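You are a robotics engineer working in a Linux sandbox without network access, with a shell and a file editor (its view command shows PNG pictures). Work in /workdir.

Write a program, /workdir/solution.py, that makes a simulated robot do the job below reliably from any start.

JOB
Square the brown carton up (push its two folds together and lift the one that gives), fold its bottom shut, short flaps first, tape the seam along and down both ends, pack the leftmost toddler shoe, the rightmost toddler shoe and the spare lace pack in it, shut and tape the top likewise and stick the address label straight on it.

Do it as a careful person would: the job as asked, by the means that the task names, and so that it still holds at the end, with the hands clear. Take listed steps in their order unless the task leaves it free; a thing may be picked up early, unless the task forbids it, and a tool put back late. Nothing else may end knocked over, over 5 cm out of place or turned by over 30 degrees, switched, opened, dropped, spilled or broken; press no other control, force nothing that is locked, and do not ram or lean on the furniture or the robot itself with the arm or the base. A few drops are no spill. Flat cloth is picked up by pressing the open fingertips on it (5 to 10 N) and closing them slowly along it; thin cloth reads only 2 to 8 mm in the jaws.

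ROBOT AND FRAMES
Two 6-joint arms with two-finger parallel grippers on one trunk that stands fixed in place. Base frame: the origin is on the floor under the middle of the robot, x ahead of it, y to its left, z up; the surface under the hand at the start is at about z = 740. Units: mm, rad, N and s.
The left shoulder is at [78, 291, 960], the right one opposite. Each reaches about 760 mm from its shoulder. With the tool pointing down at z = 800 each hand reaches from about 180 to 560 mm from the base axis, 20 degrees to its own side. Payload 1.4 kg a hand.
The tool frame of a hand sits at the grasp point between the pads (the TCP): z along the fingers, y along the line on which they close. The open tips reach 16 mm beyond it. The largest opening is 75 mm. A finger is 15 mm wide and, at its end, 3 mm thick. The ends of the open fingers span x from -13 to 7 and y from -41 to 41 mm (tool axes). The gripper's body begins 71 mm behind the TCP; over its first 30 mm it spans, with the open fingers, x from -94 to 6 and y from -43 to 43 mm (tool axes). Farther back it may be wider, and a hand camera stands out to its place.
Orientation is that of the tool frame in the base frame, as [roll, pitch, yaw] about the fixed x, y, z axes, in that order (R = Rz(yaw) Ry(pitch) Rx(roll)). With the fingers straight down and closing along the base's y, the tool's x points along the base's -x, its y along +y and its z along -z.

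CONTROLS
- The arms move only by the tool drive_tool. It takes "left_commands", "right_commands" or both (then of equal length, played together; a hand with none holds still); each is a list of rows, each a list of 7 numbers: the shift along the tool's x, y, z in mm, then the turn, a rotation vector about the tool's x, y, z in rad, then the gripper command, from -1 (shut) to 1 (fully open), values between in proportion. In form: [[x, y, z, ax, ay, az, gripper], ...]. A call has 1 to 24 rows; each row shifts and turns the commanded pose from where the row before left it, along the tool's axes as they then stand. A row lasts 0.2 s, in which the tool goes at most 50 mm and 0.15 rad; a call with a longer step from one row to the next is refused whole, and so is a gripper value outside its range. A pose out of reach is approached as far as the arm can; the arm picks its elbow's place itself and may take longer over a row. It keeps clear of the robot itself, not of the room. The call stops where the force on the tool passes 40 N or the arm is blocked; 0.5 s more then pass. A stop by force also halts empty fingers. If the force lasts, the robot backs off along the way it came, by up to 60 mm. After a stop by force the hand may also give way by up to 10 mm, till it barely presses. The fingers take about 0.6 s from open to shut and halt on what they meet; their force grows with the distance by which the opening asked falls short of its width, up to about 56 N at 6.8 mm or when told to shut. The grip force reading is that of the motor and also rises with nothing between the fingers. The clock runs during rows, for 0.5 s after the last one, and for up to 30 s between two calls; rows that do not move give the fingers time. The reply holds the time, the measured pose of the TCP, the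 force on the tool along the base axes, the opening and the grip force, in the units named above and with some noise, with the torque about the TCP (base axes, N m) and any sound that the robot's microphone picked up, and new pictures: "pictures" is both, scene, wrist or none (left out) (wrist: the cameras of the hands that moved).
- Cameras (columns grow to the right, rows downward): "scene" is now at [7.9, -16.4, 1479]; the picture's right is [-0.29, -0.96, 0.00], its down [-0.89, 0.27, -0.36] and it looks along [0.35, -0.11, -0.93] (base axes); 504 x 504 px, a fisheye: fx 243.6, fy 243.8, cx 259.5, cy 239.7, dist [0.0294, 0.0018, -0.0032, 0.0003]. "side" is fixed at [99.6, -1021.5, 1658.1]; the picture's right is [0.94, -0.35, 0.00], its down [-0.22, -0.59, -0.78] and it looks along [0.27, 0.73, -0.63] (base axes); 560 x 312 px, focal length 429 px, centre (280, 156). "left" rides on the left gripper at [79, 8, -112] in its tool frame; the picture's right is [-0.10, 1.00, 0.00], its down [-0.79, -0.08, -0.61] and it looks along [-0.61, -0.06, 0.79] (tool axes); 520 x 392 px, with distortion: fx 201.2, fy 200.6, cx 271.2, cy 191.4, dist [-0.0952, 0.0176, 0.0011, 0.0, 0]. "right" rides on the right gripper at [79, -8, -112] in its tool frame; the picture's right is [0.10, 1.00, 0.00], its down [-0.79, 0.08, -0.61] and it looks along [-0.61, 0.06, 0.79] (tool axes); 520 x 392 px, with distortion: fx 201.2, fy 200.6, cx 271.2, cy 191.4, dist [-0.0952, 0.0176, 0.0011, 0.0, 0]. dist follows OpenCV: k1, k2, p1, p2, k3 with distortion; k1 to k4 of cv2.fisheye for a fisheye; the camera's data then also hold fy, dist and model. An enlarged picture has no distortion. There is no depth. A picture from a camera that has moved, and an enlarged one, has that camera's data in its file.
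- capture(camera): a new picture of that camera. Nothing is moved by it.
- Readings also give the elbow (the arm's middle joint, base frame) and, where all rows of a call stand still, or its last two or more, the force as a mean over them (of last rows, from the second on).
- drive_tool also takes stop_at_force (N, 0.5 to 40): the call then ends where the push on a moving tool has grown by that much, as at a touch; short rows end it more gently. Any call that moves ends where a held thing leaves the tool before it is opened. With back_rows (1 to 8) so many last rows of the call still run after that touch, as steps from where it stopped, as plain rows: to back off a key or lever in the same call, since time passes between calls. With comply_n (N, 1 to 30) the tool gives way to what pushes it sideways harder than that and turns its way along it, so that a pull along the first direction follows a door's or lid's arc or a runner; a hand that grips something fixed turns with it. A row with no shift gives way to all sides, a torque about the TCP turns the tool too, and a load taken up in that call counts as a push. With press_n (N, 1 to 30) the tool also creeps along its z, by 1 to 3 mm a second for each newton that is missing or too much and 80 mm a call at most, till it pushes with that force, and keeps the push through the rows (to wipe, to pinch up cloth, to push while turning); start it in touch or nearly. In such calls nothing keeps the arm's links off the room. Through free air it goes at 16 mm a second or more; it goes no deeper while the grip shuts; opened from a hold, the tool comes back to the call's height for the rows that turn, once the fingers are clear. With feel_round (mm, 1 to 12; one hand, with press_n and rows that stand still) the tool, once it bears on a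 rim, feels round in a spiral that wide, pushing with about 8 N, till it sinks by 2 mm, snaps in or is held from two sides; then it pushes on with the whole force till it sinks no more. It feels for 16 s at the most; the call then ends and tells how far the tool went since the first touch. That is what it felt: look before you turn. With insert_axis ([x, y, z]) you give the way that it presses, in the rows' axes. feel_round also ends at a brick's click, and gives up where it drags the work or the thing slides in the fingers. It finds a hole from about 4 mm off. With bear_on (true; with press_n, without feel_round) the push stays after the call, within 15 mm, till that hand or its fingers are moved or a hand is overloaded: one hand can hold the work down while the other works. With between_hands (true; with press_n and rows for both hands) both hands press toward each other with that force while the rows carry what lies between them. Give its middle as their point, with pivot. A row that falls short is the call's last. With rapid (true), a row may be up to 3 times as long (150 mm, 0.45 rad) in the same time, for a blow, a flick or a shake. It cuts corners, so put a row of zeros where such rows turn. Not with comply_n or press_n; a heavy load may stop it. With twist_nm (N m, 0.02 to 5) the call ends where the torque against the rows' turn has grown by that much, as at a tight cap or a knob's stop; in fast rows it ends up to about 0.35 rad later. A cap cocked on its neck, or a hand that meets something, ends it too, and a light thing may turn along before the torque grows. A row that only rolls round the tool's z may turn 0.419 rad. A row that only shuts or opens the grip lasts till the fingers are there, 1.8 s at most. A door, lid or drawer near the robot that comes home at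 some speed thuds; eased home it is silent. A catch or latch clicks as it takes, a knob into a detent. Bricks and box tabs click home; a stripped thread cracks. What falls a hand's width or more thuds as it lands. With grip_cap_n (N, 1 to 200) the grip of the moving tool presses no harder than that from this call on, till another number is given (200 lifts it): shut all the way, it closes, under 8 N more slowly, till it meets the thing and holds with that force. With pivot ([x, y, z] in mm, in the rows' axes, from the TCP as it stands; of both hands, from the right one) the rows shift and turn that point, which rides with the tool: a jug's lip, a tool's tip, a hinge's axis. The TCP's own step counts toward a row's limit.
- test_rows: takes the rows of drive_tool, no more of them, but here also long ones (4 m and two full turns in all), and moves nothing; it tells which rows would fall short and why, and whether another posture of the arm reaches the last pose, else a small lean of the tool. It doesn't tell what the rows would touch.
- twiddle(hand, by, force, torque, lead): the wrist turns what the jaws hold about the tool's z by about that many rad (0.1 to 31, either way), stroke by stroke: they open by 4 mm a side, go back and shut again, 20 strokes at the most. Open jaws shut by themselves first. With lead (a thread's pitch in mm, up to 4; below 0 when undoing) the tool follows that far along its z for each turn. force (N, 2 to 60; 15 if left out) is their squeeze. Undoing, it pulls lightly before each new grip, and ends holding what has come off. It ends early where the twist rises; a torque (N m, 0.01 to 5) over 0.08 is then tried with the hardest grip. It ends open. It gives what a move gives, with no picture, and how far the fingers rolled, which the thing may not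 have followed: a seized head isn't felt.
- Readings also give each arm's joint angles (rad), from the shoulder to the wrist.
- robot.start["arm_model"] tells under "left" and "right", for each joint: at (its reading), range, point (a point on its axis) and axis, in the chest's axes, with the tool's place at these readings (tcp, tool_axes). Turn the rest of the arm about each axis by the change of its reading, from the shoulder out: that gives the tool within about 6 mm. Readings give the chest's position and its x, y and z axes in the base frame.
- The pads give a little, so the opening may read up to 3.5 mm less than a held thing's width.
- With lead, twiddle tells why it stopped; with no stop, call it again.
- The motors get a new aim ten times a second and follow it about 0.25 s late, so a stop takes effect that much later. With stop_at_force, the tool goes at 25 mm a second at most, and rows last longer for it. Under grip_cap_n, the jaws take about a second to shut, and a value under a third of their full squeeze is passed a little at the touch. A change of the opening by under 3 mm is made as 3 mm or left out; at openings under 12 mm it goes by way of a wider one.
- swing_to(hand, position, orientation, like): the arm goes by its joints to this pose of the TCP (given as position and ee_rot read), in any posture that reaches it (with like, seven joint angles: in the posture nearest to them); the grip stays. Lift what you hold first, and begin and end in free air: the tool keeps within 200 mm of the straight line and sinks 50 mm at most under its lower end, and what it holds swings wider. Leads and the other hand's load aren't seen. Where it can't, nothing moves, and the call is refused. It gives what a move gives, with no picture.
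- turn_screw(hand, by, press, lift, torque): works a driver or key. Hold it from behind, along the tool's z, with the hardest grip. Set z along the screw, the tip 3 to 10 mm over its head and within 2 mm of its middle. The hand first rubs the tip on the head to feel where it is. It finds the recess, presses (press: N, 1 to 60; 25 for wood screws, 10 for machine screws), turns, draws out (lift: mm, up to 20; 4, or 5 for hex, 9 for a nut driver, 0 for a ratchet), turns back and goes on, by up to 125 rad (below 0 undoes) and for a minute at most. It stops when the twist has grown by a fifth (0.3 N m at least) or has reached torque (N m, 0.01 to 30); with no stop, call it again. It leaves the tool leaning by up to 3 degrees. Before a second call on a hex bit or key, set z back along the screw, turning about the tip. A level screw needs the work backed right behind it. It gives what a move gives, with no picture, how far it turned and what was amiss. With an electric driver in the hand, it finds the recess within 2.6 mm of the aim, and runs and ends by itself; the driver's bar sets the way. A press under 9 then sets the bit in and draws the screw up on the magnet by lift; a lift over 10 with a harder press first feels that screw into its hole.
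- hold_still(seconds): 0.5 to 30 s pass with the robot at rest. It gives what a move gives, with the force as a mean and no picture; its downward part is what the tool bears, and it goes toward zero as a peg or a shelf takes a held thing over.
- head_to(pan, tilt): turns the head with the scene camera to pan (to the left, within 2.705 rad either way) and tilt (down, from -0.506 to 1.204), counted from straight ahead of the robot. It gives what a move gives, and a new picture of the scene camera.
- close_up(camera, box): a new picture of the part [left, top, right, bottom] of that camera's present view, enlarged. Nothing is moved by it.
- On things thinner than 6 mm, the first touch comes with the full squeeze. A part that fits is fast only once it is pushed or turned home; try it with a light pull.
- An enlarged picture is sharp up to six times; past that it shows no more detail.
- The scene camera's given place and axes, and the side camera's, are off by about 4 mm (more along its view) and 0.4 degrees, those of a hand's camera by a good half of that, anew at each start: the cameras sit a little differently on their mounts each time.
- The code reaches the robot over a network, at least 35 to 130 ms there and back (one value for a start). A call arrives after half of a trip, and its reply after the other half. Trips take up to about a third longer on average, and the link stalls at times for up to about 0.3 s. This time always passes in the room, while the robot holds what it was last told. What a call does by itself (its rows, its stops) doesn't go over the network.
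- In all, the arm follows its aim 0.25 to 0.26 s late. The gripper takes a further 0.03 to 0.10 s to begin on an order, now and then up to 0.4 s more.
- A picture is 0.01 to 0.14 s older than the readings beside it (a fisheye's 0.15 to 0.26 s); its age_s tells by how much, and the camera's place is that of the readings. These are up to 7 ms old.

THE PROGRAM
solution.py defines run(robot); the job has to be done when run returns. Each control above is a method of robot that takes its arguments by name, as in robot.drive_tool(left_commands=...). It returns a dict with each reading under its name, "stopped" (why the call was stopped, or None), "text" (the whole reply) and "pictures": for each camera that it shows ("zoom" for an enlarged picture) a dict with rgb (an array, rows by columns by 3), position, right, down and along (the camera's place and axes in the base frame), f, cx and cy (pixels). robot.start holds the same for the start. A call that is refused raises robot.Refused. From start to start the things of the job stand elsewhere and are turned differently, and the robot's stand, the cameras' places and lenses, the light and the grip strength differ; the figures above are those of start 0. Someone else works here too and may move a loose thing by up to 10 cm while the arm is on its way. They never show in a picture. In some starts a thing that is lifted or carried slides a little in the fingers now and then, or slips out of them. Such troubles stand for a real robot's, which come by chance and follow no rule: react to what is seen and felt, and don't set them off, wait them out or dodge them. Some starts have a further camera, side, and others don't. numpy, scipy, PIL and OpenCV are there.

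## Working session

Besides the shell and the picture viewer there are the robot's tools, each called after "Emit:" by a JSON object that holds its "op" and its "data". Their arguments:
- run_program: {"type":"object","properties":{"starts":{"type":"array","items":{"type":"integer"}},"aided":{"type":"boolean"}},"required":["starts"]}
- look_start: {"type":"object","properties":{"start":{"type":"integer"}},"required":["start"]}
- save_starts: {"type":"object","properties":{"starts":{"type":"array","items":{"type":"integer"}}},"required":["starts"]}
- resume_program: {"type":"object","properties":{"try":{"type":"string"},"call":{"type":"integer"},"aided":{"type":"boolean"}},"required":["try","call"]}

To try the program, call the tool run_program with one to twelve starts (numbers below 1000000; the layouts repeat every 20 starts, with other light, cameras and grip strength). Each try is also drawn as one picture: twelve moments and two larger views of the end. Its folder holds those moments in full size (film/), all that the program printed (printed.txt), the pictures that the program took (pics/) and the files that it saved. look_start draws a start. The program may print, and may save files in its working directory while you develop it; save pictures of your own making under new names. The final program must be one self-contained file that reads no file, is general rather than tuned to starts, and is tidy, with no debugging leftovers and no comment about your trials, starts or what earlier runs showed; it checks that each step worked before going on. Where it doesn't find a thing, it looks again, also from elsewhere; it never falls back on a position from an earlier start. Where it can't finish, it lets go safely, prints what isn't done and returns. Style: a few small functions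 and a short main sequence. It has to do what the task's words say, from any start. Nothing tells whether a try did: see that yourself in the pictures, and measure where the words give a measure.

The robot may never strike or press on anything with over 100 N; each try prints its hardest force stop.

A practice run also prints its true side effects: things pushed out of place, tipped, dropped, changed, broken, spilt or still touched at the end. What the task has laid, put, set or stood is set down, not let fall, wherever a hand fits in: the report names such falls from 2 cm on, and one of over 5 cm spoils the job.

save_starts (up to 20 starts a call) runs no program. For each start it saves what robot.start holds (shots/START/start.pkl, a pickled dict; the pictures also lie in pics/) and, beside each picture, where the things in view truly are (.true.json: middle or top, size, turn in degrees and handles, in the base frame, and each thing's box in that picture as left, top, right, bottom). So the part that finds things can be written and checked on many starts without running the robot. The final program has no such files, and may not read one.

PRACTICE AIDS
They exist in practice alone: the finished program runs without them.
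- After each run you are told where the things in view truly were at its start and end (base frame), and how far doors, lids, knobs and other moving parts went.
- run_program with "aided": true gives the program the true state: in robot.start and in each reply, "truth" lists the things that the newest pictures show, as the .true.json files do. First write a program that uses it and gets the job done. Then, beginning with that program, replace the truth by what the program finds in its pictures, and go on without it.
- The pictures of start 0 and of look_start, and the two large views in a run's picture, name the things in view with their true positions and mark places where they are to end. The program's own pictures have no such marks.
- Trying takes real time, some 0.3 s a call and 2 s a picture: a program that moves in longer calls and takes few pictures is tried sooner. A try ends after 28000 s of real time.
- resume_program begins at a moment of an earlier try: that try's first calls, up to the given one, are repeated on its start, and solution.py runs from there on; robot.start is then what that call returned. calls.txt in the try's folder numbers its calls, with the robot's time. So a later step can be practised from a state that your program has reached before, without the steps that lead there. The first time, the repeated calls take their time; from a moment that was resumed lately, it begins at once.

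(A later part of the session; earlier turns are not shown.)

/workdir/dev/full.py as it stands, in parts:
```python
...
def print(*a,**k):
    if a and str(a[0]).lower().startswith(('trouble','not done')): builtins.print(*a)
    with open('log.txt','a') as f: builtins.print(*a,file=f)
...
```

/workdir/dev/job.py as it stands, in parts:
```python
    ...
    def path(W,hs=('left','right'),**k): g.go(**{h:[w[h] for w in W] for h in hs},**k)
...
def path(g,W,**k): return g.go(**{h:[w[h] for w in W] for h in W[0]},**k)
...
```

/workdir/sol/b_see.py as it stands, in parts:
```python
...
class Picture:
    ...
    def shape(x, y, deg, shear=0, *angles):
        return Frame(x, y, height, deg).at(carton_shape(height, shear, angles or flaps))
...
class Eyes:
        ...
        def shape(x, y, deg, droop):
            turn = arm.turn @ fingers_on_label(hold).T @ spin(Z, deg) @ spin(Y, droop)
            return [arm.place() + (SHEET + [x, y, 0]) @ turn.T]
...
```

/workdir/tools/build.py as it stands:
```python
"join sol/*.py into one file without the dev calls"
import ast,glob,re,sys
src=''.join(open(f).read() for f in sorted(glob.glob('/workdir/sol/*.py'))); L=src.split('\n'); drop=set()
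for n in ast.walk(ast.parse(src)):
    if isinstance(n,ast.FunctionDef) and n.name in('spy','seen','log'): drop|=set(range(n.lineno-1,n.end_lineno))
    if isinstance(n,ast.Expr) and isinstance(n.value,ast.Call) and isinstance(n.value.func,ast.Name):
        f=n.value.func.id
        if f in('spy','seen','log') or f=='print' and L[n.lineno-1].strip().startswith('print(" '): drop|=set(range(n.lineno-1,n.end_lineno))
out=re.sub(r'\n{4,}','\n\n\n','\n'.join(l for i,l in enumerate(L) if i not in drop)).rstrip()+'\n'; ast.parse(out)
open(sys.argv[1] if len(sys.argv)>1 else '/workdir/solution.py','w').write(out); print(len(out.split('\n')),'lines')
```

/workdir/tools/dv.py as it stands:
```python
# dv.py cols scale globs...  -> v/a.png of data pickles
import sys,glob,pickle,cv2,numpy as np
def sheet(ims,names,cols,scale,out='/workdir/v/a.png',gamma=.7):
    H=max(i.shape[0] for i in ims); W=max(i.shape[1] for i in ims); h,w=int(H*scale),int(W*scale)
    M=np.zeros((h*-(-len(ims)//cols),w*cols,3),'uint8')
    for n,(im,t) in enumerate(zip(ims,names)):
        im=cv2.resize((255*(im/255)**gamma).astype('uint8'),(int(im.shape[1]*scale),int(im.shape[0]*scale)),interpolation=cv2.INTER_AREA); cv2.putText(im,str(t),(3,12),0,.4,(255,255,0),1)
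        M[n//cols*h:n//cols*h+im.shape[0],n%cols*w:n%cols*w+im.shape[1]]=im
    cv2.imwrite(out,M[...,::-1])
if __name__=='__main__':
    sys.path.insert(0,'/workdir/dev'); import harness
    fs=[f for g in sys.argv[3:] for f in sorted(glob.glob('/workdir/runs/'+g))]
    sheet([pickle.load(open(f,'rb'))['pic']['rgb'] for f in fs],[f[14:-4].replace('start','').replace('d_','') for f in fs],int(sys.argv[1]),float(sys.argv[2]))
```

View /workdir/runs/116_start354/film.png

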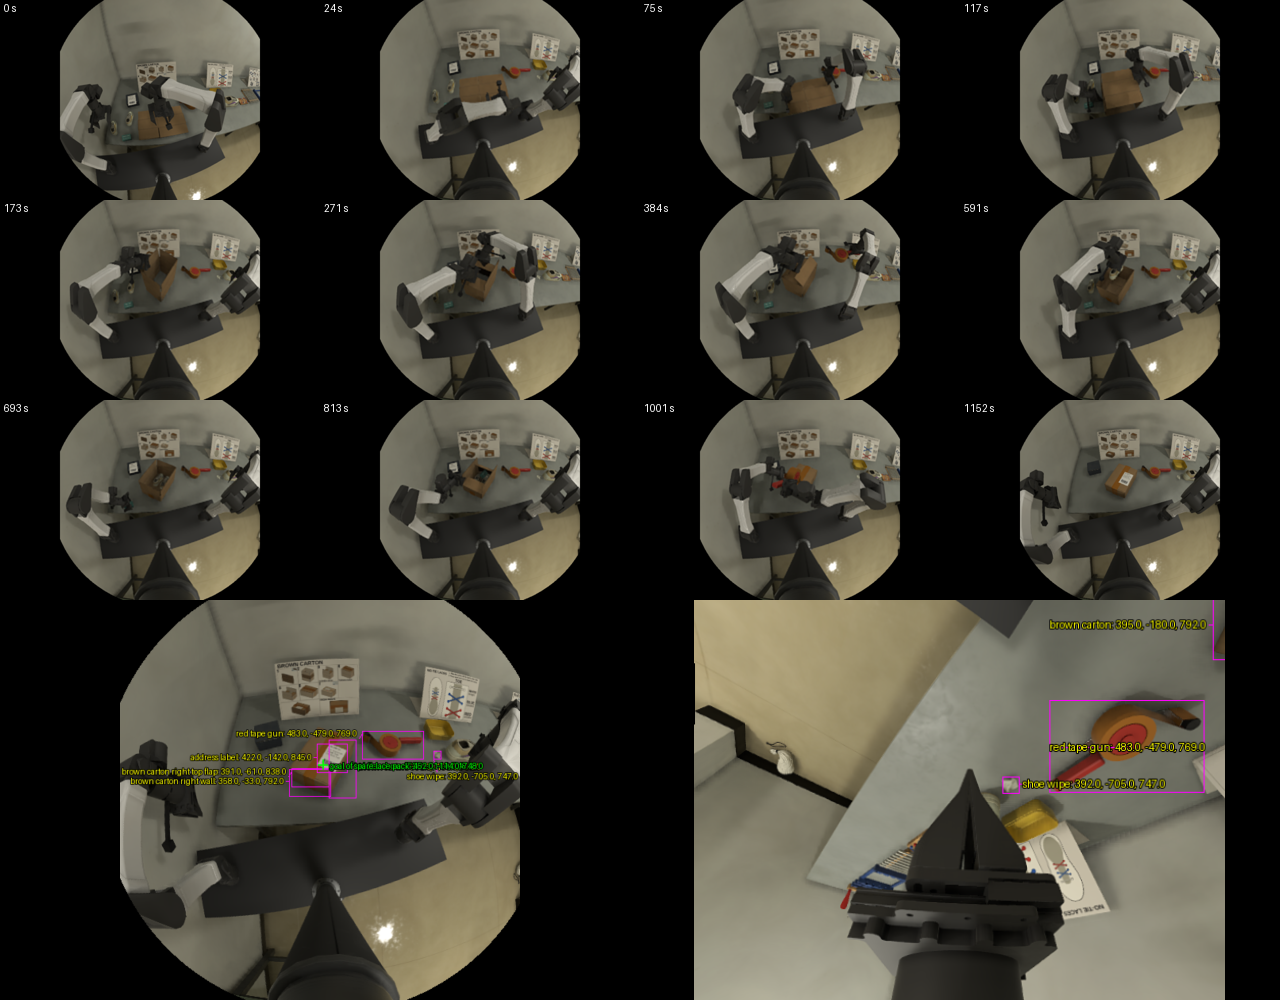

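```bash
cd /workdir && tools/e <<'E'
sub(B, "level = np.percentile(warm, 25)\n", "level = np.sort(warm)[len(warm) // 4]\n")
E
ls runs/116_start354/ runs/116_start354/film; ls runs/116_start354/pics | tail -30; cat tools/pn.py; cat runs/116_start354/printed.txt
```

```text
lint done
runs/116_start354/:
calls.txt
film
film.png
pics
printed.txt
solution.py

runs/116_start354/film:
00_0s.png
01_24s.png
02_75s.png
03_117s.png
04_173s.png
05_271s.png
06_384s.png
07_591s.png
08_693s.png
09_813s.png
10_1001s.png
11_1152s.png
558_left.json
558_left.png
566_zoom.json
566_zoom.png
571_zoom.json
571_zoom.png
636_zoom.json
636_zoom.png
637_zoom.json
637_zoom.png
638_zoom.json
638_zoom.png
639_zoom.json
639_zoom.png
642_left.json
642_left.png
649_zoom.json
649_zoom.png
663_zoom.json
663_zoom.png
664_zoom.json
664_zoom.png
665_zoom.json
665_zoom.png
666_zoom.json
666_zoom.png
680_zoom.json
680_zoom.png
681_zoom.json
681_zoom.png
# pn.py cols scale globs... -> v/a.png of png files under runs/
import sys,glob,cv2
from dv import sheet
fs=[f for g in sys.argv[3:] for f in sorted(glob.glob('/workdir/runs/'+g))]
sheet([cv2.imread(f)[...,::-1] for f in fs],[f[14:-4].replace('start','').replace('pics/','') for f in fs],int(sys.argv[1]),float(sys.argv[2]))
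Trouble: the lace pack isn't where it was
The carton is packed, taped and labelled.
```

```bash
cd /workdir && fs=""; for d in runs/116_start*; do f=$(ls $d/pics/*_zoom.png | tail -1); fs="$fs ${f#runs/}"; done; python3 tools/pn.py 4 0.7 $fs; python3 -c "
import cv2; print(cv2.imread('/workdir/v/a.png').shape)"
```

```text
(1056, 1408, 3)
```

View /workdir/v/a.png

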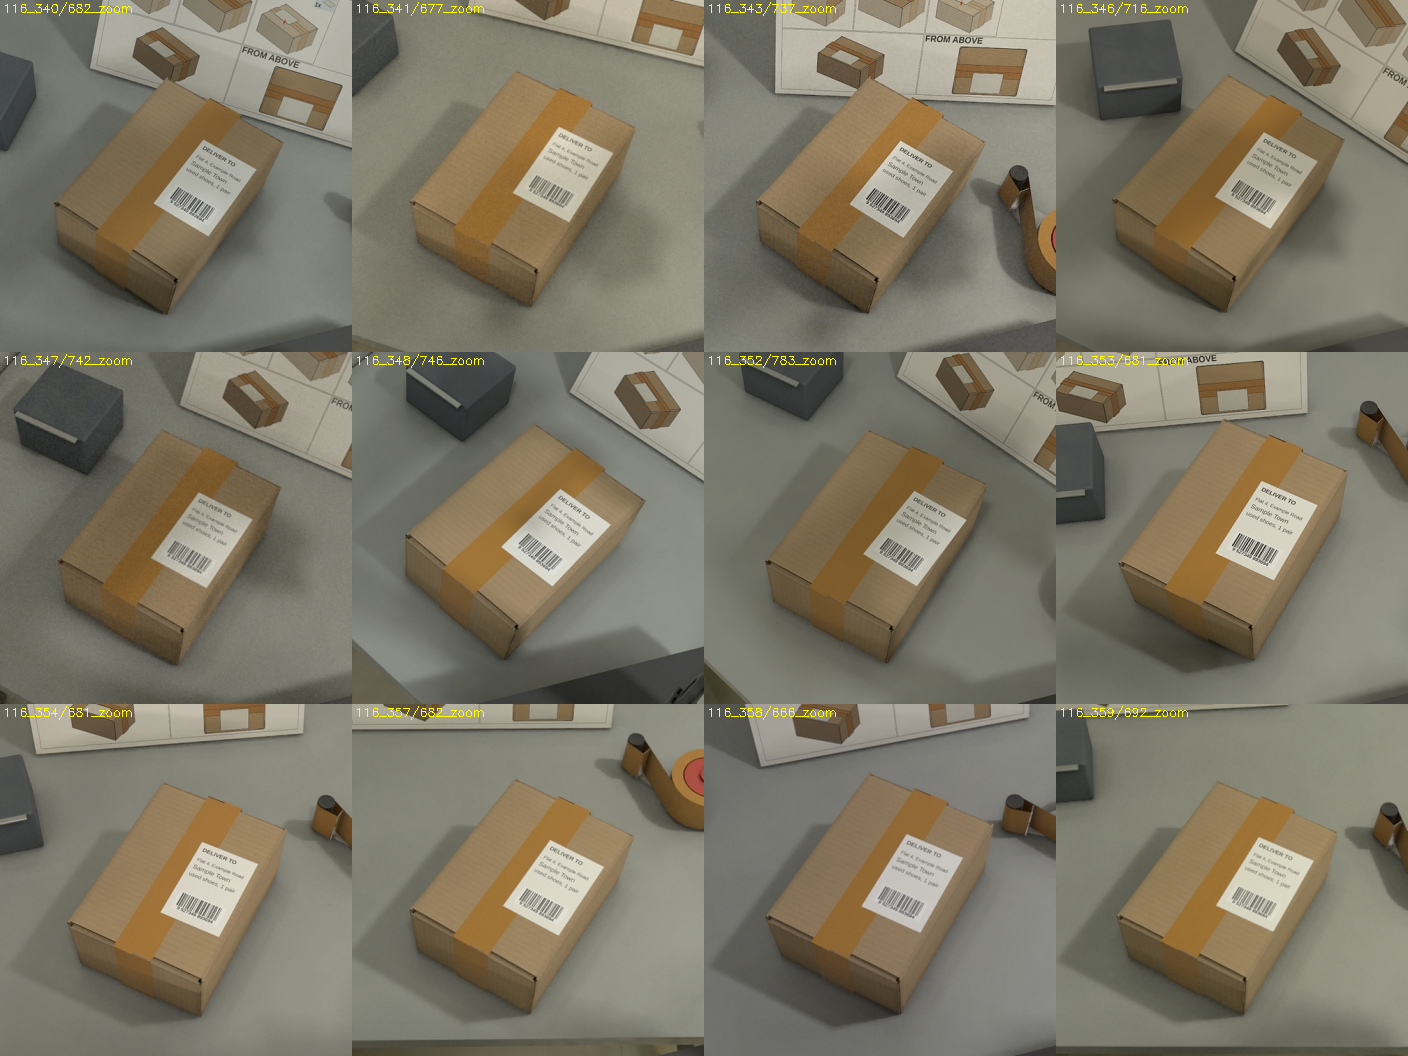

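```bash
cd /workdir && python3 - <<'E'
import sys,glob,cv2
sys.path.insert(0,'tools')
from dv import sheet
fs=sorted(glob.glob('/workdir/runs/116_start*/film/11_*.png'))
ims=[cv2.imread(f)[...,::-1] for f in fs]
print(ims[0].shape)
h,w=ims[0].shape[:2]
sheet([cv2.resize(i[int(h*.15):int(h*.65),int(w*.12):int(w*.82)],None,fx=1.3,fy=1.3,interpolation=cv2.INTER_CUBIC) for i in ims],[f[14:26] for f in fs],3,1.0)
E
```

```text
(400, 640, 3)
```

View /workdir/v/a.png

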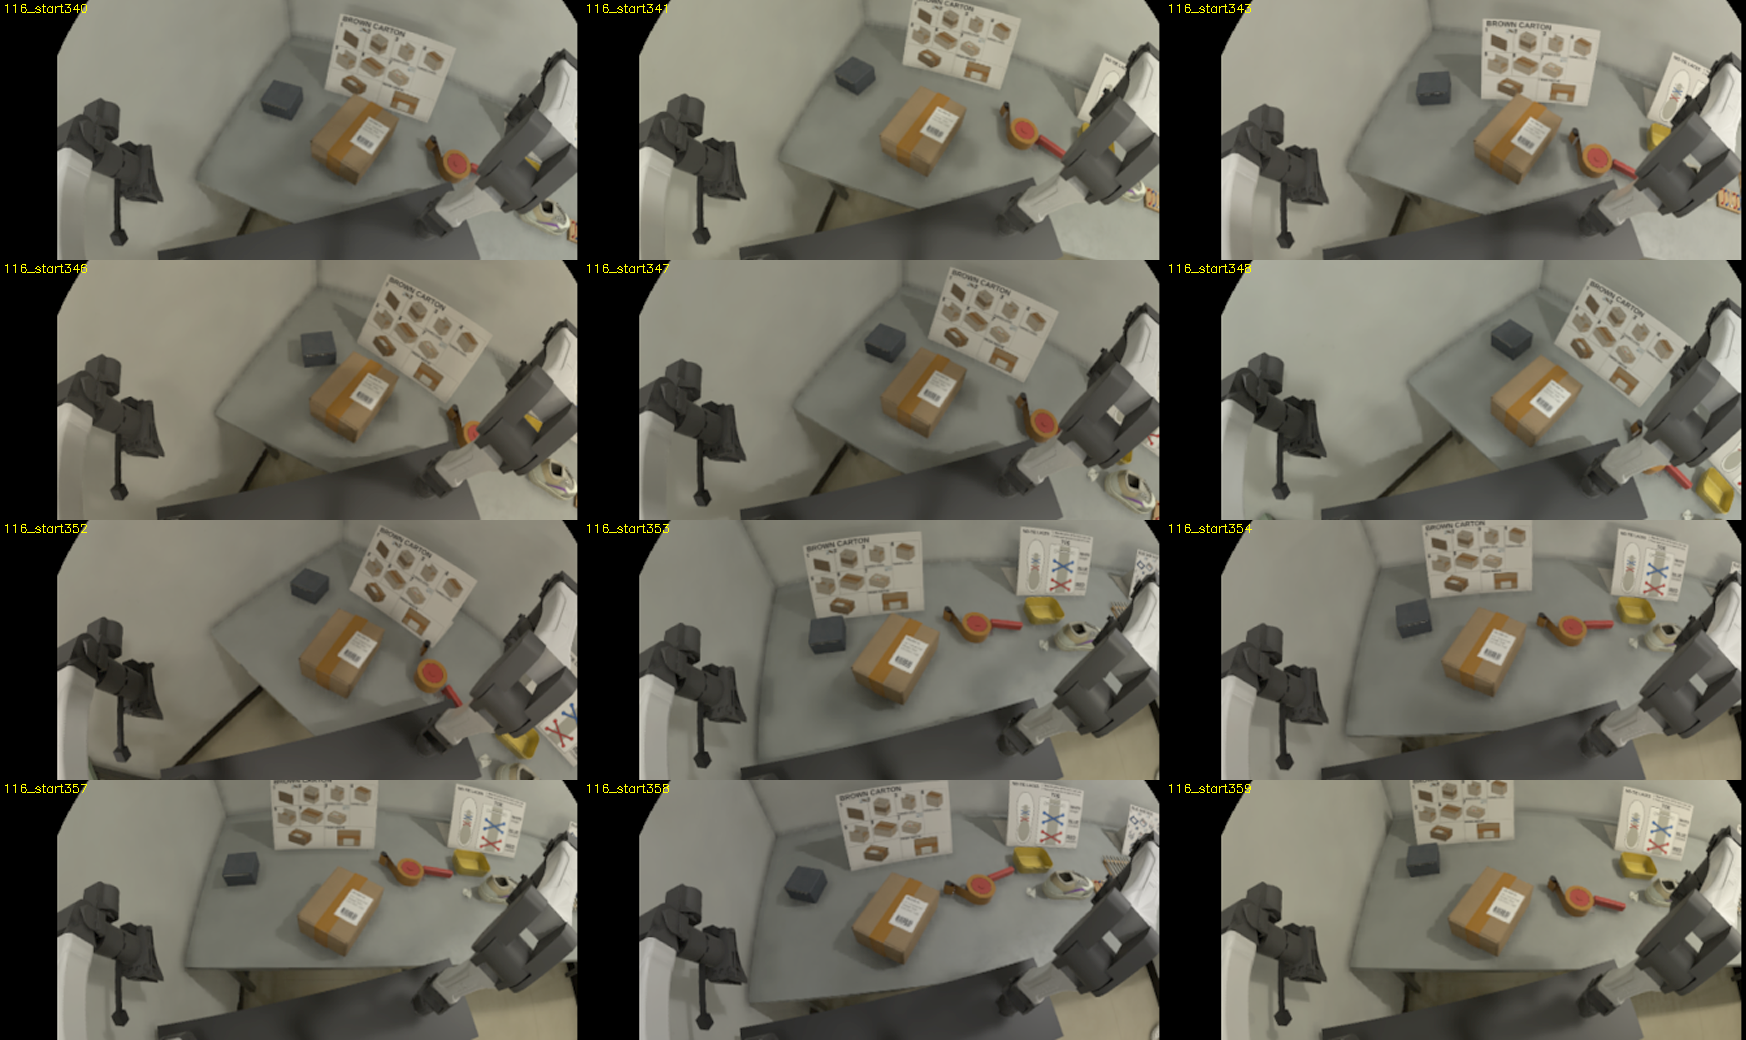

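```bash
cd /workdir && python3 tools/build.py && diff solution.py dev/built_116.py; wc solution.py; sed -n 1,430p solution.py
```

```text
1830 lines
458c458
<         level = np.sort(warm)[len(warm) // 4]
---
>         level = np.percentile(warm, 25)
 1829 11136 86088 solution.py
"""Set up, tape, pack, shut and label a carton with two arms. Units: mm, N, degrees (joints in rad)."""
import re
from collections import namedtuple
from contextlib import suppress

import cv2
import numpy as np
from scipy.ndimage import correlate
from scipy.optimize import least_squares, minimize
from scipy.spatial.transform import Rotation

TABLE = 740.0
X, Y, Z = np.eye(3)
NIL = np.zeros(3)
TIP = np.array([-3.0, 0.0, 13.0])    # middle of the shut fingertips, tool axes

# The tool's point `at` is to be at `point` and push with `push` there; jaw is the opening (None: as it is).
Goal = namedtuple("Goal", "point turn jaw push at", defaults=(None, NIL, TIP))


class Trouble(Exception):
    """A step did not work."""


# ---------------------------------------------------------------- geometry

def vec(*values):
    return np.array(values, float)


def unit(v):
    return v / np.linalg.norm(v)


def sin(deg):
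    return np.sin(np.radians(deg))


def cos(deg):
    return np.cos(np.radians(deg))


def heading(deg):
    return vec(cos(deg), sin(deg), 0)


def bearing(v):
    return np.degrees(np.arctan2(v[1], v[0]))


def wrap(deg, period=360):
    return (deg + period / 2) % period - period / 2


def spin(axis, deg):
    """Matrix of a turn about a unit axis."""
    k = np.array([[0, -axis[2], axis[1]], [axis[2], 0, -axis[0]], [-axis[1], axis[0], 0]])
    return np.eye(3) + sin(deg) * k + (1 - cos(deg)) * k @ k


def turn_between(one, other):
    return Rotation.from_matrix(one.T @ other).as_rotvec()


def tool(fingers, camera):
    """Tool axes from the way that the fingers point and the side that the camera is on."""
    z = unit(fingers)
    x = unit(camera - z * (camera @ z))
    return np.c_[x, np.cross(z, x), z]


def slant(toward, deg):
    """Straight down, swung by deg toward a level direction."""
    return toward * sin(deg) - Z * cos(deg)


class Frame:
    """An upright frame: its origin and the heading of its x axis."""

    def __init__(self, x, y, z, deg):
        self.origin, self.deg, self.turn = vec(x, y, z), deg, spin(Z, deg)

    def at(self, points):
        return self.origin + np.asarray(points) @ self.turn.T

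    def local(self, points):
        return (points - self.origin) @ self.turn

    def moved(self, *by):
        return Frame(*self.at(by), self.deg)

    def turned(self, deg):
        return Frame(*self.origin, self.deg + deg)

    def toward(self, other, part):
        return Frame(*self.origin + (other.origin - self.origin) * part, self.deg + (other.deg - self.deg) * part)

    def apart(self, other):
        """About how far the corners of a carton go from one frame to the other."""
        return np.hypot(*(other.origin - self.origin)[:2]) + 2.5 * abs(other.deg - self.deg)

    def goal(self, point, turn, jaw=None, push=NIL, at=TIP):
        return Goal(self.at(point), self.turn @ turn, jaw, self.turn @ push, at)


def grid(*axes):
    return np.stack(np.meshgrid(*axes, indexing="ij"), -1).reshape(-1, len(axes)).astype(float)


def patch(x0, x1, y0, y1, z=0):
    """Points all over a level rectangle."""
    return grid(np.linspace(x0, x1, 2 + int(x1 - x0) // 25), np.linspace(y0, y1, 2 + int(y1 - y0) // 25), [z])


# ---------------------------------------------------------------- arms

SIDE = {"left": 1, "right": -1}
SHOULDER = {"left": vec(60, 300, 960), "right": vec(60, -300, 960)}
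UPPER_ARM, FOREARM, FOREARM_BEND, WRIST = 264.0, np.hypot(245, 60), np.arctan2(60, 245), 74.0
WRIST_TO_TCP = vec(44, 0, 166.3)
HAND_CORNERS = np.r_[[vec(79, 0, -114)], grid([-90, 2], [-39, 39], [-86])]     # the camera and the gripper's body
GUARDED = np.r_[grid([-80, -2], [-47, 47], [-64]), grid([-29, 1], [-39, 39], [-37])]     # what the robot keeps off itself
PLATE_CORNER = vec(165, 430, 860)
WALLS = []        # frames of the walls that have been seen; the room lies to the right of their x axes
HANGING = np.diag([-1.0, 1.0, -1.0])
LOW = vec(-2.58, -1.53, 0.40, -1.53, 0.04, -2.05)
HIGH = vec(3.01, 2.05, 3.05, 1.53, 3.10, 2.05)
STIFFNESS = vec(80, 80, 80, 10, 10, 10)               # N m / rad
FRICTION = vec(5, 10, 9, 7, 7, 6) / 1000              # how far a moving joint trails its command
FLAWLESS = np.zeros(11)       # an arm's flaws: what its joint readings are off by, and the shift and tilt of its foot


def foot(hand, flaws):
    """Where an arm's first joint is, and how it is tilted."""
    return SHOULDER[hand] + flaws[6:9], spin(X, flaws[9]) @ spin(Y, flaws[10])


def forward(hand, q, flaws=FLAWLESS):
    """TCP, tool axes, and a point and the direction of each joint's axis."""
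    k, d, (base, tilt) = SIDE[hand], np.degrees(q) + flaws[:6], foot(hand, flaws)
    swivel = tilt @ spin(Z, -k * d[0])
    shoulder = base + swivel @ (20 * X)
    elbow = shoulder + swivel @ spin(Y, d[1]) @ (UPPER_ARM * Z)
    knuckle = elbow + swivel @ spin(Y, d[1] + d[2] - 90) @ vec(245, 0, 60)
    pitched = swivel @ spin(Y, d[1] + d[2] + d[3] - 180)
    wrist = knuckle - pitched @ (WRIST * Z)
    yawed = pitched @ spin(X, k * (d[4] - 90))
    turn = yawed @ spin(Z, k * d[5]) @ HANGING
    points = np.array([base, shoulder, elbow, knuckle, wrist, wrist])
    axes = np.array([-k * tilt[:, 2], swivel[:, 1], swivel[:, 1], swivel[:, 1], k * pitched[:, 0], k * yawed[:, 2]])
    return wrist + turn @ WRIST_TO_TCP, turn, points, axes


def inverse(hand, tcp, turn, flaws=FLAWLESS):
    """Joint angles for a pose, whatever their ranges; too far out, the elbow comes out straight."""
    base, tilt = foot(hand, flaws)
    k, wrist = SIDE[hand], (tcp - turn @ WRIST_TO_TCP - base) @ tilt
    swivel = bearing(wrist)
    m = spin(Z, -swivel) @ tilt.T @ turn @ HANGING
    pitch = np.arctan2(m[0, 2], m[2, 2])
    out, up = np.hypot(*wrist[:2]) - 20 + WRIST * np.sin(pitch), wrist[2] + WRIST * np.cos(pitch)
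    span = np.clip(np.hypot(out, up), 20, UPPER_ARM + FOREARM - 1e-3)
    lift = np.arctan2(out, up) - np.arccos((UPPER_ARM**2 + span**2 - FOREARM**2) / (2 * UPPER_ARM * span))
    elbow = np.pi + FOREARM_BEND - np.arccos((UPPER_ARM**2 + FOREARM**2 - span**2) / (2 * UPPER_ARM * FOREARM))
    return vec(-k * np.radians(swivel), lift, elbow, wrap(pitch - lift - elbow + np.pi, 2 * np.pi),
               np.pi / 2 - k * np.arcsin(np.clip(m[1, 2], -1, 1)), k * np.arctan2(m[1, 0], m[1, 1])) - np.radians(flaws[:6])


def arm_balls(tcp, turn, points, axes):
    """Middles and radii of balls round the elbow, the wrist, its motor and the hand."""
    motor = points[4] + np.cross(axes[3], points[3] - points[4]) * 0.95
    return np.r_[points[2:5], [motor], tcp + HAND_CORNERS @ turn.T], vec(80, 55, 52, 48, 33, 17, 17, 17, 17)


def outside(beyond):
    """How far points are from a block, by how far they are beyond its faces."""
    return np.linalg.norm(beyond.clip(0), axis=1) + beyond.max(1).clip(None, 0)


def overlaps(hand, q, flaws):
    """By how much an arm comes too near to the head's mast, the plate that it stands on, and the walls."""
    arm, (read, turn, joints, _) = forward(hand, q, flaws), forward(hand, q)
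    links = np.r_[np.linspace(*joints[2:4], 5), joints[4:5], np.linspace(*arm[2][2:4], 5), arm[2][4:5]]
    balls, radii = arm_balls(*arm)
    gaps = outside(abs(np.r_[balls, read + GUARDED @ turn.T]) - PLATE_CORNER) - np.r_[radii, [21] * len(GUARDED)]
    return vec(101 - np.hypot(links[:, 0] + 35, links[:, 1]).min(), -gaps.min(),
               *[(wall.local(balls)[:, 1] + radii).max() for wall in WALLS]).clip(0)


def posture(hand, goal, flaws=FLAWLESS):
    """Joint angles for a goal; near a limit the tool leans about its point as little as needed."""
    q, low, high = inverse(hand, goal.point - goal.turn @ goal.at, goal.turn, flaws), LOW + 0.06, HIGH - 0.06
    if (q > low).all() and (q < high).all() and not overlaps(hand, q, flaws).any():
        return q

    def miss(q):
        tcp, turn = forward(hand, q, flaws)[:2]
        return np.r_[tcp + turn @ goal.at - goal.point, 15 * turn_between(goal.turn, turn), overlaps(hand, q, flaws) / 3]
    fit = least_squares(miss, np.clip(q, low + 0.05, high - 0.05), bounds=(low, high), xtol=1e-5)
    if np.linalg.norm(fit.fun[:3]) > 8:
        raise Trouble(f"the {hand} hand can't reach {goal.point.round()}")
    return fit.x


def lean(hand, goal):
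    """By how many degrees the tool has to lean to get to a goal."""
    try:
        return np.degrees(np.linalg.norm(turn_between(goal.turn, forward(hand, posture(hand, goal))[1])))
    except Trouble:
        return 180


def jacobian(hand, q, at):
    """Metres that the tool's point `at` moves for each rad of each joint."""
    tcp, turn, points, axes = forward(hand, q)
    return np.cross(axes, tcp + turn @ at - points).T / 1000


class Arm:
    """What one soft arm has been told, and what it takes to make it land or push where it should."""

    def __init__(self, hand, reading):
        self.hand, self.flaws = hand, FLAWLESS
        self.read(reading)
        self.jaw = np.clip(self.opening, 0, 75)
        self.load = (NIL, 0.0)        # where a held thing's weight acts (tool axes), and how much
        self.source = None            # the goal at which it was taken
        self.restart()

    def read(self, reply):
        turn = Rotation.from_euler("xyz", reply[self.hand + "_ee_rot"]).as_matrix()
        self.angles = inverse(self.hand, vec(*reply[self.hand + "_position"]), turn)
        self.tcp, self.turn = forward(self.hand, self.angles, self.flaws)[:2]
        self.opening, self.joints = reply[self.hand + "_grip_width"], reply[self.hand + "_joint angles"]

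    def restart(self):
        self.goal = Goal(self.place(), self.turn)
        self.wish = self.told = self.angles
        self.rub, self.trim = np.zeros(6), NIL

    def place(self, at=TIP):
        return self.tcp + self.turn @ at

    def miss(self):
        return self.goal.point - self.place(self.goal.at)

    def aim(self, goal):
        """Joint command for a goal: its posture, plus what the push, the load and the friction take."""
        q = posture(self.hand, goal, self.flaws)
        torque = jacobian(self.hand, q, goal.at).T @ (goal.push + self.trim)
        torque += jacobian(self.hand, q, self.load[0]).T @ (Z * self.load[1])
        wish = q + torque / STIFFNESS
        self.rub = np.clip(self.rub + (wish - self.wish) / 0.006, -1, 1)
        self.goal, self.wish, self.jaw = goal, wish, self.jaw if goal.jaw is None else goal.jaw
        return np.clip(wish + self.rub * FRICTION, LOW + 0.01, HIGH - 0.01)

    def line_to(self, goal, count):
        """Goals on the straight way to a goal, turned as the joints would have it."""
        start, end = posture(self.hand, self.goal, self.flaws), posture(self.hand, goal, self.flaws)
        tcp, turn = forward(self.hand, start, self.flaws)[:2]
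        return [goal._replace(point=point, turn=forward(self.hand, q, self.flaws)[1]) for point, q in
                zip(np.linspace(tcp + turn @ goal.at, goal.point, count + 1), np.linspace(start, end, count + 1))][1:-1] + [goal]

    def rows_to(self, q, count):
        poses = [forward(self.hand, self.told + (q - self.told) * i / count)[:2] for i in range(count + 1)]
        return [[*(r0.T @ (p1 - p0)), *turn_between(r0, r1), self.jaw / 37.5 - 1]
                for (p0, r0), (p1, r1) in zip(poses, poses[1:])]

    def stiffness(self):
        """The force for each mm that the goal's point is held off it."""
        j = jacobian(self.hand, self.angles, self.goal.at)
        return np.linalg.inv(j / STIFFNESS @ j.T) / 1000

    def strain(self):
        """The force that the arm spends on top of the goal's push."""
        return self.trim + self.stiffness() @ self.miss()

    def learn(self, most):
        trim = 0.25 * self.trim + 0.75 * self.strain()
        self.trim = trim * min(1, most / (np.linalg.norm(trim) + 1e-9))


class Arms:
    def __init__(self, robot):
        self.robot = robot
        self.left, self.right = Arm("left", robot.start), Arm("right", robot.start)
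        self.heard, self.astray = "", set(SIDE)

    def __getitem__(self, hand):
        return getattr(self, hand)

    def call(self, name, **arguments):
        try:
            reply = getattr(self.robot, name)(**arguments)
        except self.robot.Refused as refusal:
            raise Trouble(f"{name} was refused: {refusal}")
        if "left_position" in reply:
            self.left.read(reply)
            self.right.read(reply)
        return reply

    def drive(self, rows, **options):
        """A row that falls short ends its call; if it is by little, the other rows are sent again."""
        self.heard, done, short = "", 0, 0
        while done < len(next(iter(rows.values()))):
            commands = {f"{hand}_commands": np.array(r[done:done + 24]).tolist() for hand, r in rows.items()}
            reply = self.call("drive_tool", pictures="none", **commands, **options)
            self.heard += reply["text"].partition("heard:")[2]
            last = re.search(r"\(row (\d+):.*?short by ([\d.]+) mm", reply["text"])
            done, short = (done + int(last[1]), short + 3 + float(last[2])) if last else (done + 24, short)
            if reply["stopped"] or last:
                self.astray |= rows.keys()
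            if reply["stopped"] or short > 32:
                for hand in rows:
                    self[hand].restart()
                raise Trouble(reply["stopped"] or "an arm fell short")

    def regain(self, hands):
        """Rows count from the last command, so where that isn't known exactly it is given anew."""
        for hand in sorted(self.astray.intersection(hands)):
            tcp, turn = forward(hand, self[hand].told)[:2]
            with suppress(Trouble):
                self.call("swing_to", hand=hand, position=tcp.tolist(), like=list(self[hand].joints),
                          orientation=Rotation.from_matrix(turn).as_euler("xyz").tolist())
                self.astray.remove(hand)

    def move(self, *steps, speed=30, wait=0, trim=0):
        """Go through steps, each {hand: Goal}, at speed mm a row. With trim, what was missed at the end
        is made up for in the following moves, by so many newtons at most."""
        hands = [hand for hand in SIDE if any(hand in step for step in steps)]
        rows = {hand: [] for hand in hands}
        for hand in hands if not trim else ():
            self[hand].trim = NIL
        for step in steps:
            aims = {h: self[h].aim(step[h]) if h in step else self[h].told for h in hands}
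            count = 1
            while True:
                part = np.array([self[h].rows_to(aims[h], count) for h in hands])
                over = max(np.linalg.norm(part[..., :3], axis=2).max() / speed,
                           np.linalg.norm(part[..., 3:6], axis=2).max() / min(0.145, 0.03 + speed / 250))
                if over <= 1:
                    break
                count = max(count + 1, int(count * over))
            for hand, more in zip(hands, part):
                rows[hand] += more.tolist()
                self[hand].told = aims[hand]
        for hand in hands:
            rows[hand] += [[0] * 6 + rows[hand][-1][6:]] * wait
        self.drive(rows)
        for hand in hands if trim else ():
            self[hand].learn(trim)

    def travel(self, step, speed=45):
        """Go a long way in free air."""
        lines = {hand: self[hand].line_to(goal, 7) for hand, goal in step.items()}
        self.move(*[dict(zip(lines, goals)) for goals in zip(*lines.values())], speed=speed)
        self.regain(step)

    def settle(self, step, speed=20, within=2.5):
        """Go to a step in free air and correct the landing."""
        for hand in step:
            self[hand].trim = NIL
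        for _ in range(3):
            self.move(step, speed=speed, trim=4)
            miss = max(np.linalg.norm(self[hand].miss()) for hand in step)
            if miss < within:
                break
        if miss > 22:
            raise Trouble("something is in the way of a hand")

    def shift(self, speed=20, **by):
        """Shift hands from their last goals, and stop pushing."""
        self.move({h: self[h].goal._replace(point=self[h].goal.point + d, push=NIL) for h, d in by.items()},
                  speed=speed)

    def grip(self, hand, jaw, most=200):
        """Open or shut the jaws where the hand is, and tell the opening."""
        self[hand].jaw = jaw
        self.drive({hand: [[0] * 6 + [jaw / 37.5 - 1]] * 3}, grip_cap_n=most)
        return self[hand].opening


# ---------------------------------------------------------------- shapes
# A shape is a list of convex parts, each given by its points.

ON_SIDE, ON_FLAPS, ON_END, ON_BOTTOM = TABLE + vec(88, 136, 124, 54.5)      # heights of the middle of the carton
TOP = 54.5


def block(x0, x1, y0, y1, z0, z1):
    return grid([x0, x1], [y0, y1], [z0, z1])


def drum(x, y, radius, *heights):
    return np.array([vec(x, y, z) + radius * heading(deg) for z in heights for deg in range(0, 360, 20)])


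def on_flap(side, deg, out, along=0, off=0):
    """A point on an upper flap that is folded in by deg, and the flap's outward normal."""
    short = abs(side[0])
    hinge = side * (120 if short else 85) + Z * (46.6 if short else 51)
    normal = side * cos(deg) + Z * sin(deg)
    return hinge + (Z * cos(deg) - side * sin(deg)) * out + vec(-side[1], side[0], 0) * along + normal * off, normal


def carton_shape(height, shear, flaps):
    """The walls, and the left, right, back and front flaps. The x axis runs along the seam, toward the right hand."""
    parts = []
    for side, deg in zip((-X, X, Y, -Y), flaps):
        along = vec(122 * side[1], 87 * side[0], 0)
        hinge, tip = on_flap(side, 0, 0, 0, 3.5)[0], on_flap(side, deg, 86, 0, 3)[0]
        foot = hinge * [1, 1, 0] - Z * (TOP if height in (ON_END, ON_BOTTOM) else hinge[2] + 86)
        parts += [hinge + grid([-1, 0, 1], [0, 0.5, 1]) @ [along, end - hinge] for end in (foot, tip)]
    parts = np.array(parts) @ np.array([X, heading(90 - shear), Z])
    return parts @ spin(X, -90 * (height == ON_SIDE)) @ spin(Y, 90 * (height == ON_END))


# ---------------------------------------------------------------- pictures

MOUNTING = vec(4, 4, 8, 0.007, 0.007, 0.007)       # about how far off a camera sits, in mm and rad


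def above(values, limit, blur):
    """1 well above a limit, -1 well below it."""
    return np.clip((values - limit) / blur, -1, 1)


class Picture:
    """Colours are logarithms, counted from the table's, so that shadows and colour casts drop out."""
```

```bash
cd /workdir && sed -n 500,700p solution.py
```

```text
        return start + free * steps, inside.clip(0).sum() / (abs(inside).sum() + rim.clip(0).sum() + 0.1 * mask.sum() + 1)


def like_carton(p):
    return np.minimum.reduce([above(p.warm, 32, 8), above(p.red, 13, 4), -above(p.warm, 92, 10).clip(0) + 1])


def like_shoe(p):
    """Warmer and busier than the table, whose shadows are warm and grainy too. The lace pack may hide a part of it."""
    busy = cv2.blur(np.minimum(abs(cv2.Laplacian(p.light, -1, ksize=3)), 20), (15, 15))
    shade = np.exp(-cv2.blur(p.light, (15, 15)) / 130)
    shoe = np.minimum.reduce([above(p.warm, 6 - 0.06 * (p.light + 30).clip(None, 0), 3), -above(cv2.blur(p.warm, (15, 15)), 36, 6),
                              above(busy, np.maximum(5, 1.3 * np.percentile(busy / shade, 40) * shade), 1)])
    return np.maximum(shoe, cv2.dilate(like_pack(p), np.ones((9, 9))).clip(None, 0))


def like_pack(p):
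    return np.minimum(-above(p.red, -22, 6), above(p.yellow, -15, 5))


def like_label(p):
    return np.minimum(above(p.light - cv2.erode(p.light, np.ones((61, 61))), 110, 20), -above(abs(p.warm - 8), 16, 4))


def like_bright(p):
    blank = cv2.morphologyEx(p.light, cv2.MORPH_CLOSE, np.ones((7, 7)))
    return above(blank - cv2.GaussianBlur(blank, (0, 0), 8), 0, 20)


def like_paper(p):
    return np.minimum(-above(p.warm, 32, 8), above(cv2.morphologyEx(p.light, cv2.MORPH_CLOSE, np.ones((9, 9))), -10, 15))


def like_red(p):
    return above(p.red - p.yellow, 35, 15)


def like_tape(p):
    return np.minimum(above(p.yellow, 47, 8), above(p.red, 30, 6))


# A thing's frame is on the table under its middle, with x along it.
Kind = namedtuple("Kind", "name looks shape period")
FOLD = 205                                   # from the flat carton's middle to either fold
FLAT = Kind("flat carton", like_carton, [block(-FOLD, FOLD, -136, 136, 2, 11)], 180)
SHOE = Kind("shoe", like_shoe, [np.r_[drum(-50, 0, 21, 3, 20), drum(22, 0, 27, 3, 20), drum(52, 0, 19, 8, 25),
                                      drum(-55, 0, 13, 56), drum(-5, 0, 12, 60)]], 180)
PACK = Kind("lace pack", like_pack, [block(-37.5, 37.5, -22.5, 22.5, 0, 28)], 180)
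SHEET = block(-57, 57, -38, 38, 0, 0)
LABEL = Kind("label", like_label, [SHEET + 75 * Z], 180)
STUCK = Kind("stuck label", like_paper, [SHEET + 2 * TOP * Z], 180)
GUN = Kind("tape gun", like_red, [drum(35, 10, 37, 56), block(-153, -25, -28.5, -6.5, 14, 44)], 360)
FEEDER = block(-33, 87, -59, 59, 0, 75)
WHOLE_GUN = [drum(35, 10, 53, -25, 25), GUN.shape[1] - 29 * Z, block(80, 153, -60, -42, -25, 25)]

CELL = 4
MAP = grid(range(-160, 900, CELL), range(-800, 560, CELL), [TABLE]).reshape(265, 340, 3)


def cells(points):
    return ((points - MAP[0, 0])[..., 1::-1] / CELL).round().astype("int32")


def search(picture, kind, allowed):
    """The place on the table where a thing stands out best from what is round it."""
    height = np.concatenate(kind.shape)[:, 2].mean()
    plan, found = picture.sample(picture.judge(kind.looks), MAP + Z * height), []
    half = int(abs(np.concatenate(kind.shape)[:, :2]).max() * 1.2) // CELL + 6
    for deg in range(0, kind.period, 10):
        mask = np.zeros((2 * half + 1,) * 2, "float32")
        for part in kind.shape:
            cv2.fillConvexPoly(mask, cv2.convexHull(cells(part @ spin(Z, -deg) + MAP[half, half])), 1)
        rim = cv2.dilate(mask, np.ones((9, 9))) - cv2.dilate(mask, np.ones((3, 3)))
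        score = cv2.filter2D(plan, -1, mask / mask.sum() - 0.6 * rim / rim.sum()) - 9 * ~allowed
        found.append((score.max(), *MAP.reshape(-1, 3)[score.argmax(), :2], deg))
    return max(found)


def around(point, within):
    return np.linalg.norm((MAP - point)[..., :2], axis=2) < within


def placed(kind, *things):
    return [thing.at(part) for thing in things for part in kind.shape]


def locate(picture, kind, allowed, count):
    """The frames of up to so many things of a kind."""
    rough, found = {}, []
    for _ in range(count):
        score, x, y, deg = search(picture, kind, allowed)
        usual = -100 if kind is FLAT else bearing(vec(x, y, 0) - SHOULDER["left"])
        thing = Frame(x, y, TABLE, usual + wrap(deg - usual, kind.period))
        rough[thing], allowed = score, allowed & (np.linalg.norm(thing.local(MAP)[..., :2] / [110, 45], axis=2) > 1)
    for thing, score in list(rough.items()):
        del rough[thing]
        fits = [picture.fit(kind.looks, lambda x, y, deg: placed(kind, Frame(x, y, TABLE, deg)), vec(*thing.origin[:2], thing.deg + turn),
                            vec(10, 10, 6), besides=placed(kind, *rough, *found)) for turn in ((-20, 0, 20) if kind is SHOE else [0])]
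        (x, y, deg), match = max(fits, key=lambda fit: fit[1])
        thing = Frame(x, y, TABLE, deg)
        shown = min(np.average(picture.judge(kind.looks) > 0, weights=picture.cover([p]) + 1e-9) for p in placed(kind, thing))
        if score * match > 0.38 and shown > 0.33:
            found.append(thing)
    return found


def fit_carton(picture, guess, flaps, turns=(0,)):
    """A frame for the carton, with its shear, its flaps' angles and how well it matches."""
    height = guess.origin[2]

    def shape(x, y, deg, shear=0, *angles):
        return Frame(x, y, height, deg).at(carton_shape(height, shear, angles or flaps))
    rough = [picture.fit(like_carton, shape, vec(*guess.origin[:2], guess.deg + turn), vec(30, 30, 12)) for turn in turns]
    start = vec(*max(rough, key=lambda fit: fit[1])[0], 0, *flaps)
    fit, match = picture.fit(like_carton, shape, start, vec(6, 6, 3, 5, 12, 12, 12, 12), trust=25)
    box = Frame(*fit[:2], height, wrap(fit[2] + 60, 180) - 60)
    box.shear, box.flaps, box.match = fit[3], fit[4:], match
    return box


def mounting_error(picture):
    """How the head's camera truly sits, from the edges of the plate that the arms stand on."""
    front, side, top = PLATE_CORNER
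    points = np.r_[grid([-75, front], range(-410, 411, 20), [top]), grid(range(-65, 156, 6), [-side, side], [top])]
    points = points[picture.sample(picture.hidden, points[None])[0] == 0]
    outward, offsets = np.where(abs(points[:, 1:2]) == side, Y, X), np.arange(-22, 22, 0.5)
    profiles = picture.sample(np.exp(picture.logs / 100), points[:, None] + outward[:, None] * offsets[:, None])
    contrast = np.linalg.norm(cv2.GaussianBlur(np.gradient(profiles, axis=1), (21, 1), 4), axis=2)
    sights = (points + outward * offsets[contrast.argmax(1), None] - picture.eye) @ picture.axes

    def misfit(error):
        picture.remount(error * MOUNTING)
        return np.r_[((picture.hits(sights, top) - points) * outward).sum(1), 1.5 * error]
    return least_squares(misfit, np.zeros(6), loss="soft_l1").x * MOUNTING


def table_corner(picture, things, about):
    """The frame of the table's near left corner, with x along the wall. Wall and floor are a little redder than it."""
    plain = cv2.erode(np.uint8((abs(picture.red - 4) < 9) & (picture.light > -100)), np.ones((7, 7)))
    redness, step = np.where(plain, picture.red + 20, np.nan), np.repeat([[-1.0, 0, 1]], [5, 3, 5], axis=1)
    level = np.nanmedian(picture.sample(redness, MAP)[np.any([around(thing, 110) for thing in things], axis=0)])
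    offsets, found = grid(range(-400, 400, 4), range(-400, 400, 4), [0]).reshape(200, 200, 3), []
    for deg in about + np.arange(-36, 37):
        middle = Frame(500, 150, TABLE, deg)
        plan = middle.at(offsets)
        red = picture.sample(redness, plan)
        red = np.where((red > 14) & (plan[..., 0] > 200), (red - level).clip(-1, 3), np.nan)
        wall, front = (np.nan_to_num(correlate(red, kernel)) for kernel in (step, -step.T))
        top = np.nan_to_num(1 - red) * (np.linalg.norm(offsets, axis=2) < 400)
        score = (wall - 3 + 0.4 * top.cumsum(1))[::-1].cumsum(0)[::-1] + front.cumsum(1)
        for thing in middle.local(things):
            score[(offsets[..., 0] > thing[0] - 25) | (offsets[..., 1] < thing[1] + 25)] = -np.inf
        found.append((score.max(), *plan.reshape(-1, 3)[score.argmax()], deg))
    return Frame(*max(found)[1:])


def flat_edges(picture, flat, within):
    """Points of the flat carton's rim, their outward ways, and the rays in which a picture shows them."""
    rim = np.r_[grid([-FOLD, FOLD], range(-120, 121, 15), [10]), grid(range(-190, 191, 20), [-136, 136], [11])]
    points, outward = flat.at(rim), np.trunc(rim / [FOLD, 136, 99]) @ flat.turn.T
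    points[((picture.eye - points) * outward).sum(1) > 0, 2] = TABLE + 3
    offsets, step = np.arange(-within, within), np.repeat([[1, -1]], 9, axis=1) / 18
    profiles = picture.sample(picture.judge(like_carton) * ~picture.hidden, points[:, None] + outward[:, None] * offsets[:, None])
    contrast = cv2.filter2D(profiles, -1, step)
    sights = (points + outward * (offsets[contrast.argmax(1), None] - 0.5) - picture.eye) @ picture.axes
    return [values[contrast.max(1) > 0.75] for values in (points, outward, sights)]


def arm_flaws(hand, flat, views):
    """An arm's flaws and its camera's mounting error, from (picture, readings) of the flat carton,
    and the part of its rim that fits them."""
    likely, free = vec(1, 1, 0.7, 3, 3, 3, 10, 10, 10, 2.5, 2.5, *MOUNTING * 0.55), np.zeros(17)

    def misfit(free):
        gaps = []
        for (picture, q), (points, outward, sights) in zip(views, edges):
            picture.ride(hand, q, *np.split(free * likely, [11]))
            gaps += [*((picture.hits(sights, points[:, 2:]) - points) * outward).sum(1)]
        return np.r_[np.arcsinh(np.array(gaps) / 1.5), 2 * free]
    for within in (75, 35, 20):
        edges = [flat_edges(picture, flat, within) for picture, _ in views]
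        free = least_squares(misfit, free, ftol=1e-4).x
    return *np.split(free * likely, [11]), np.mean(abs(misfit(free)) < 1.7)


class Eyes:
    def __init__(self, arms):
        self.arms = arms
        self.turn_head(0)
        self.table = self.head.table_colour(MAP[105:205, 90:240])
        self.errors = {"scene": mounting_error(self.head), "left": np.zeros(6), "right": np.zeros(6)}
        self.turn_head(-0.25)
        self.tables = {hand: [] for hand in SIDE}
        self.corner = self.leaflet = self.clear = self.box = self.flaps = None
        self.places = {}        # where the things of each kind were last seen
        self.failures = 0       # of the present step

    def turn_head(self, pan):
        self.head = Picture(self.arms.call("head_to", pan=pan, tilt=1.15)["pictures"]["scene"])
        self.head.hidden = self.head.cover(self.robot_shape()[1:]) > 0
```

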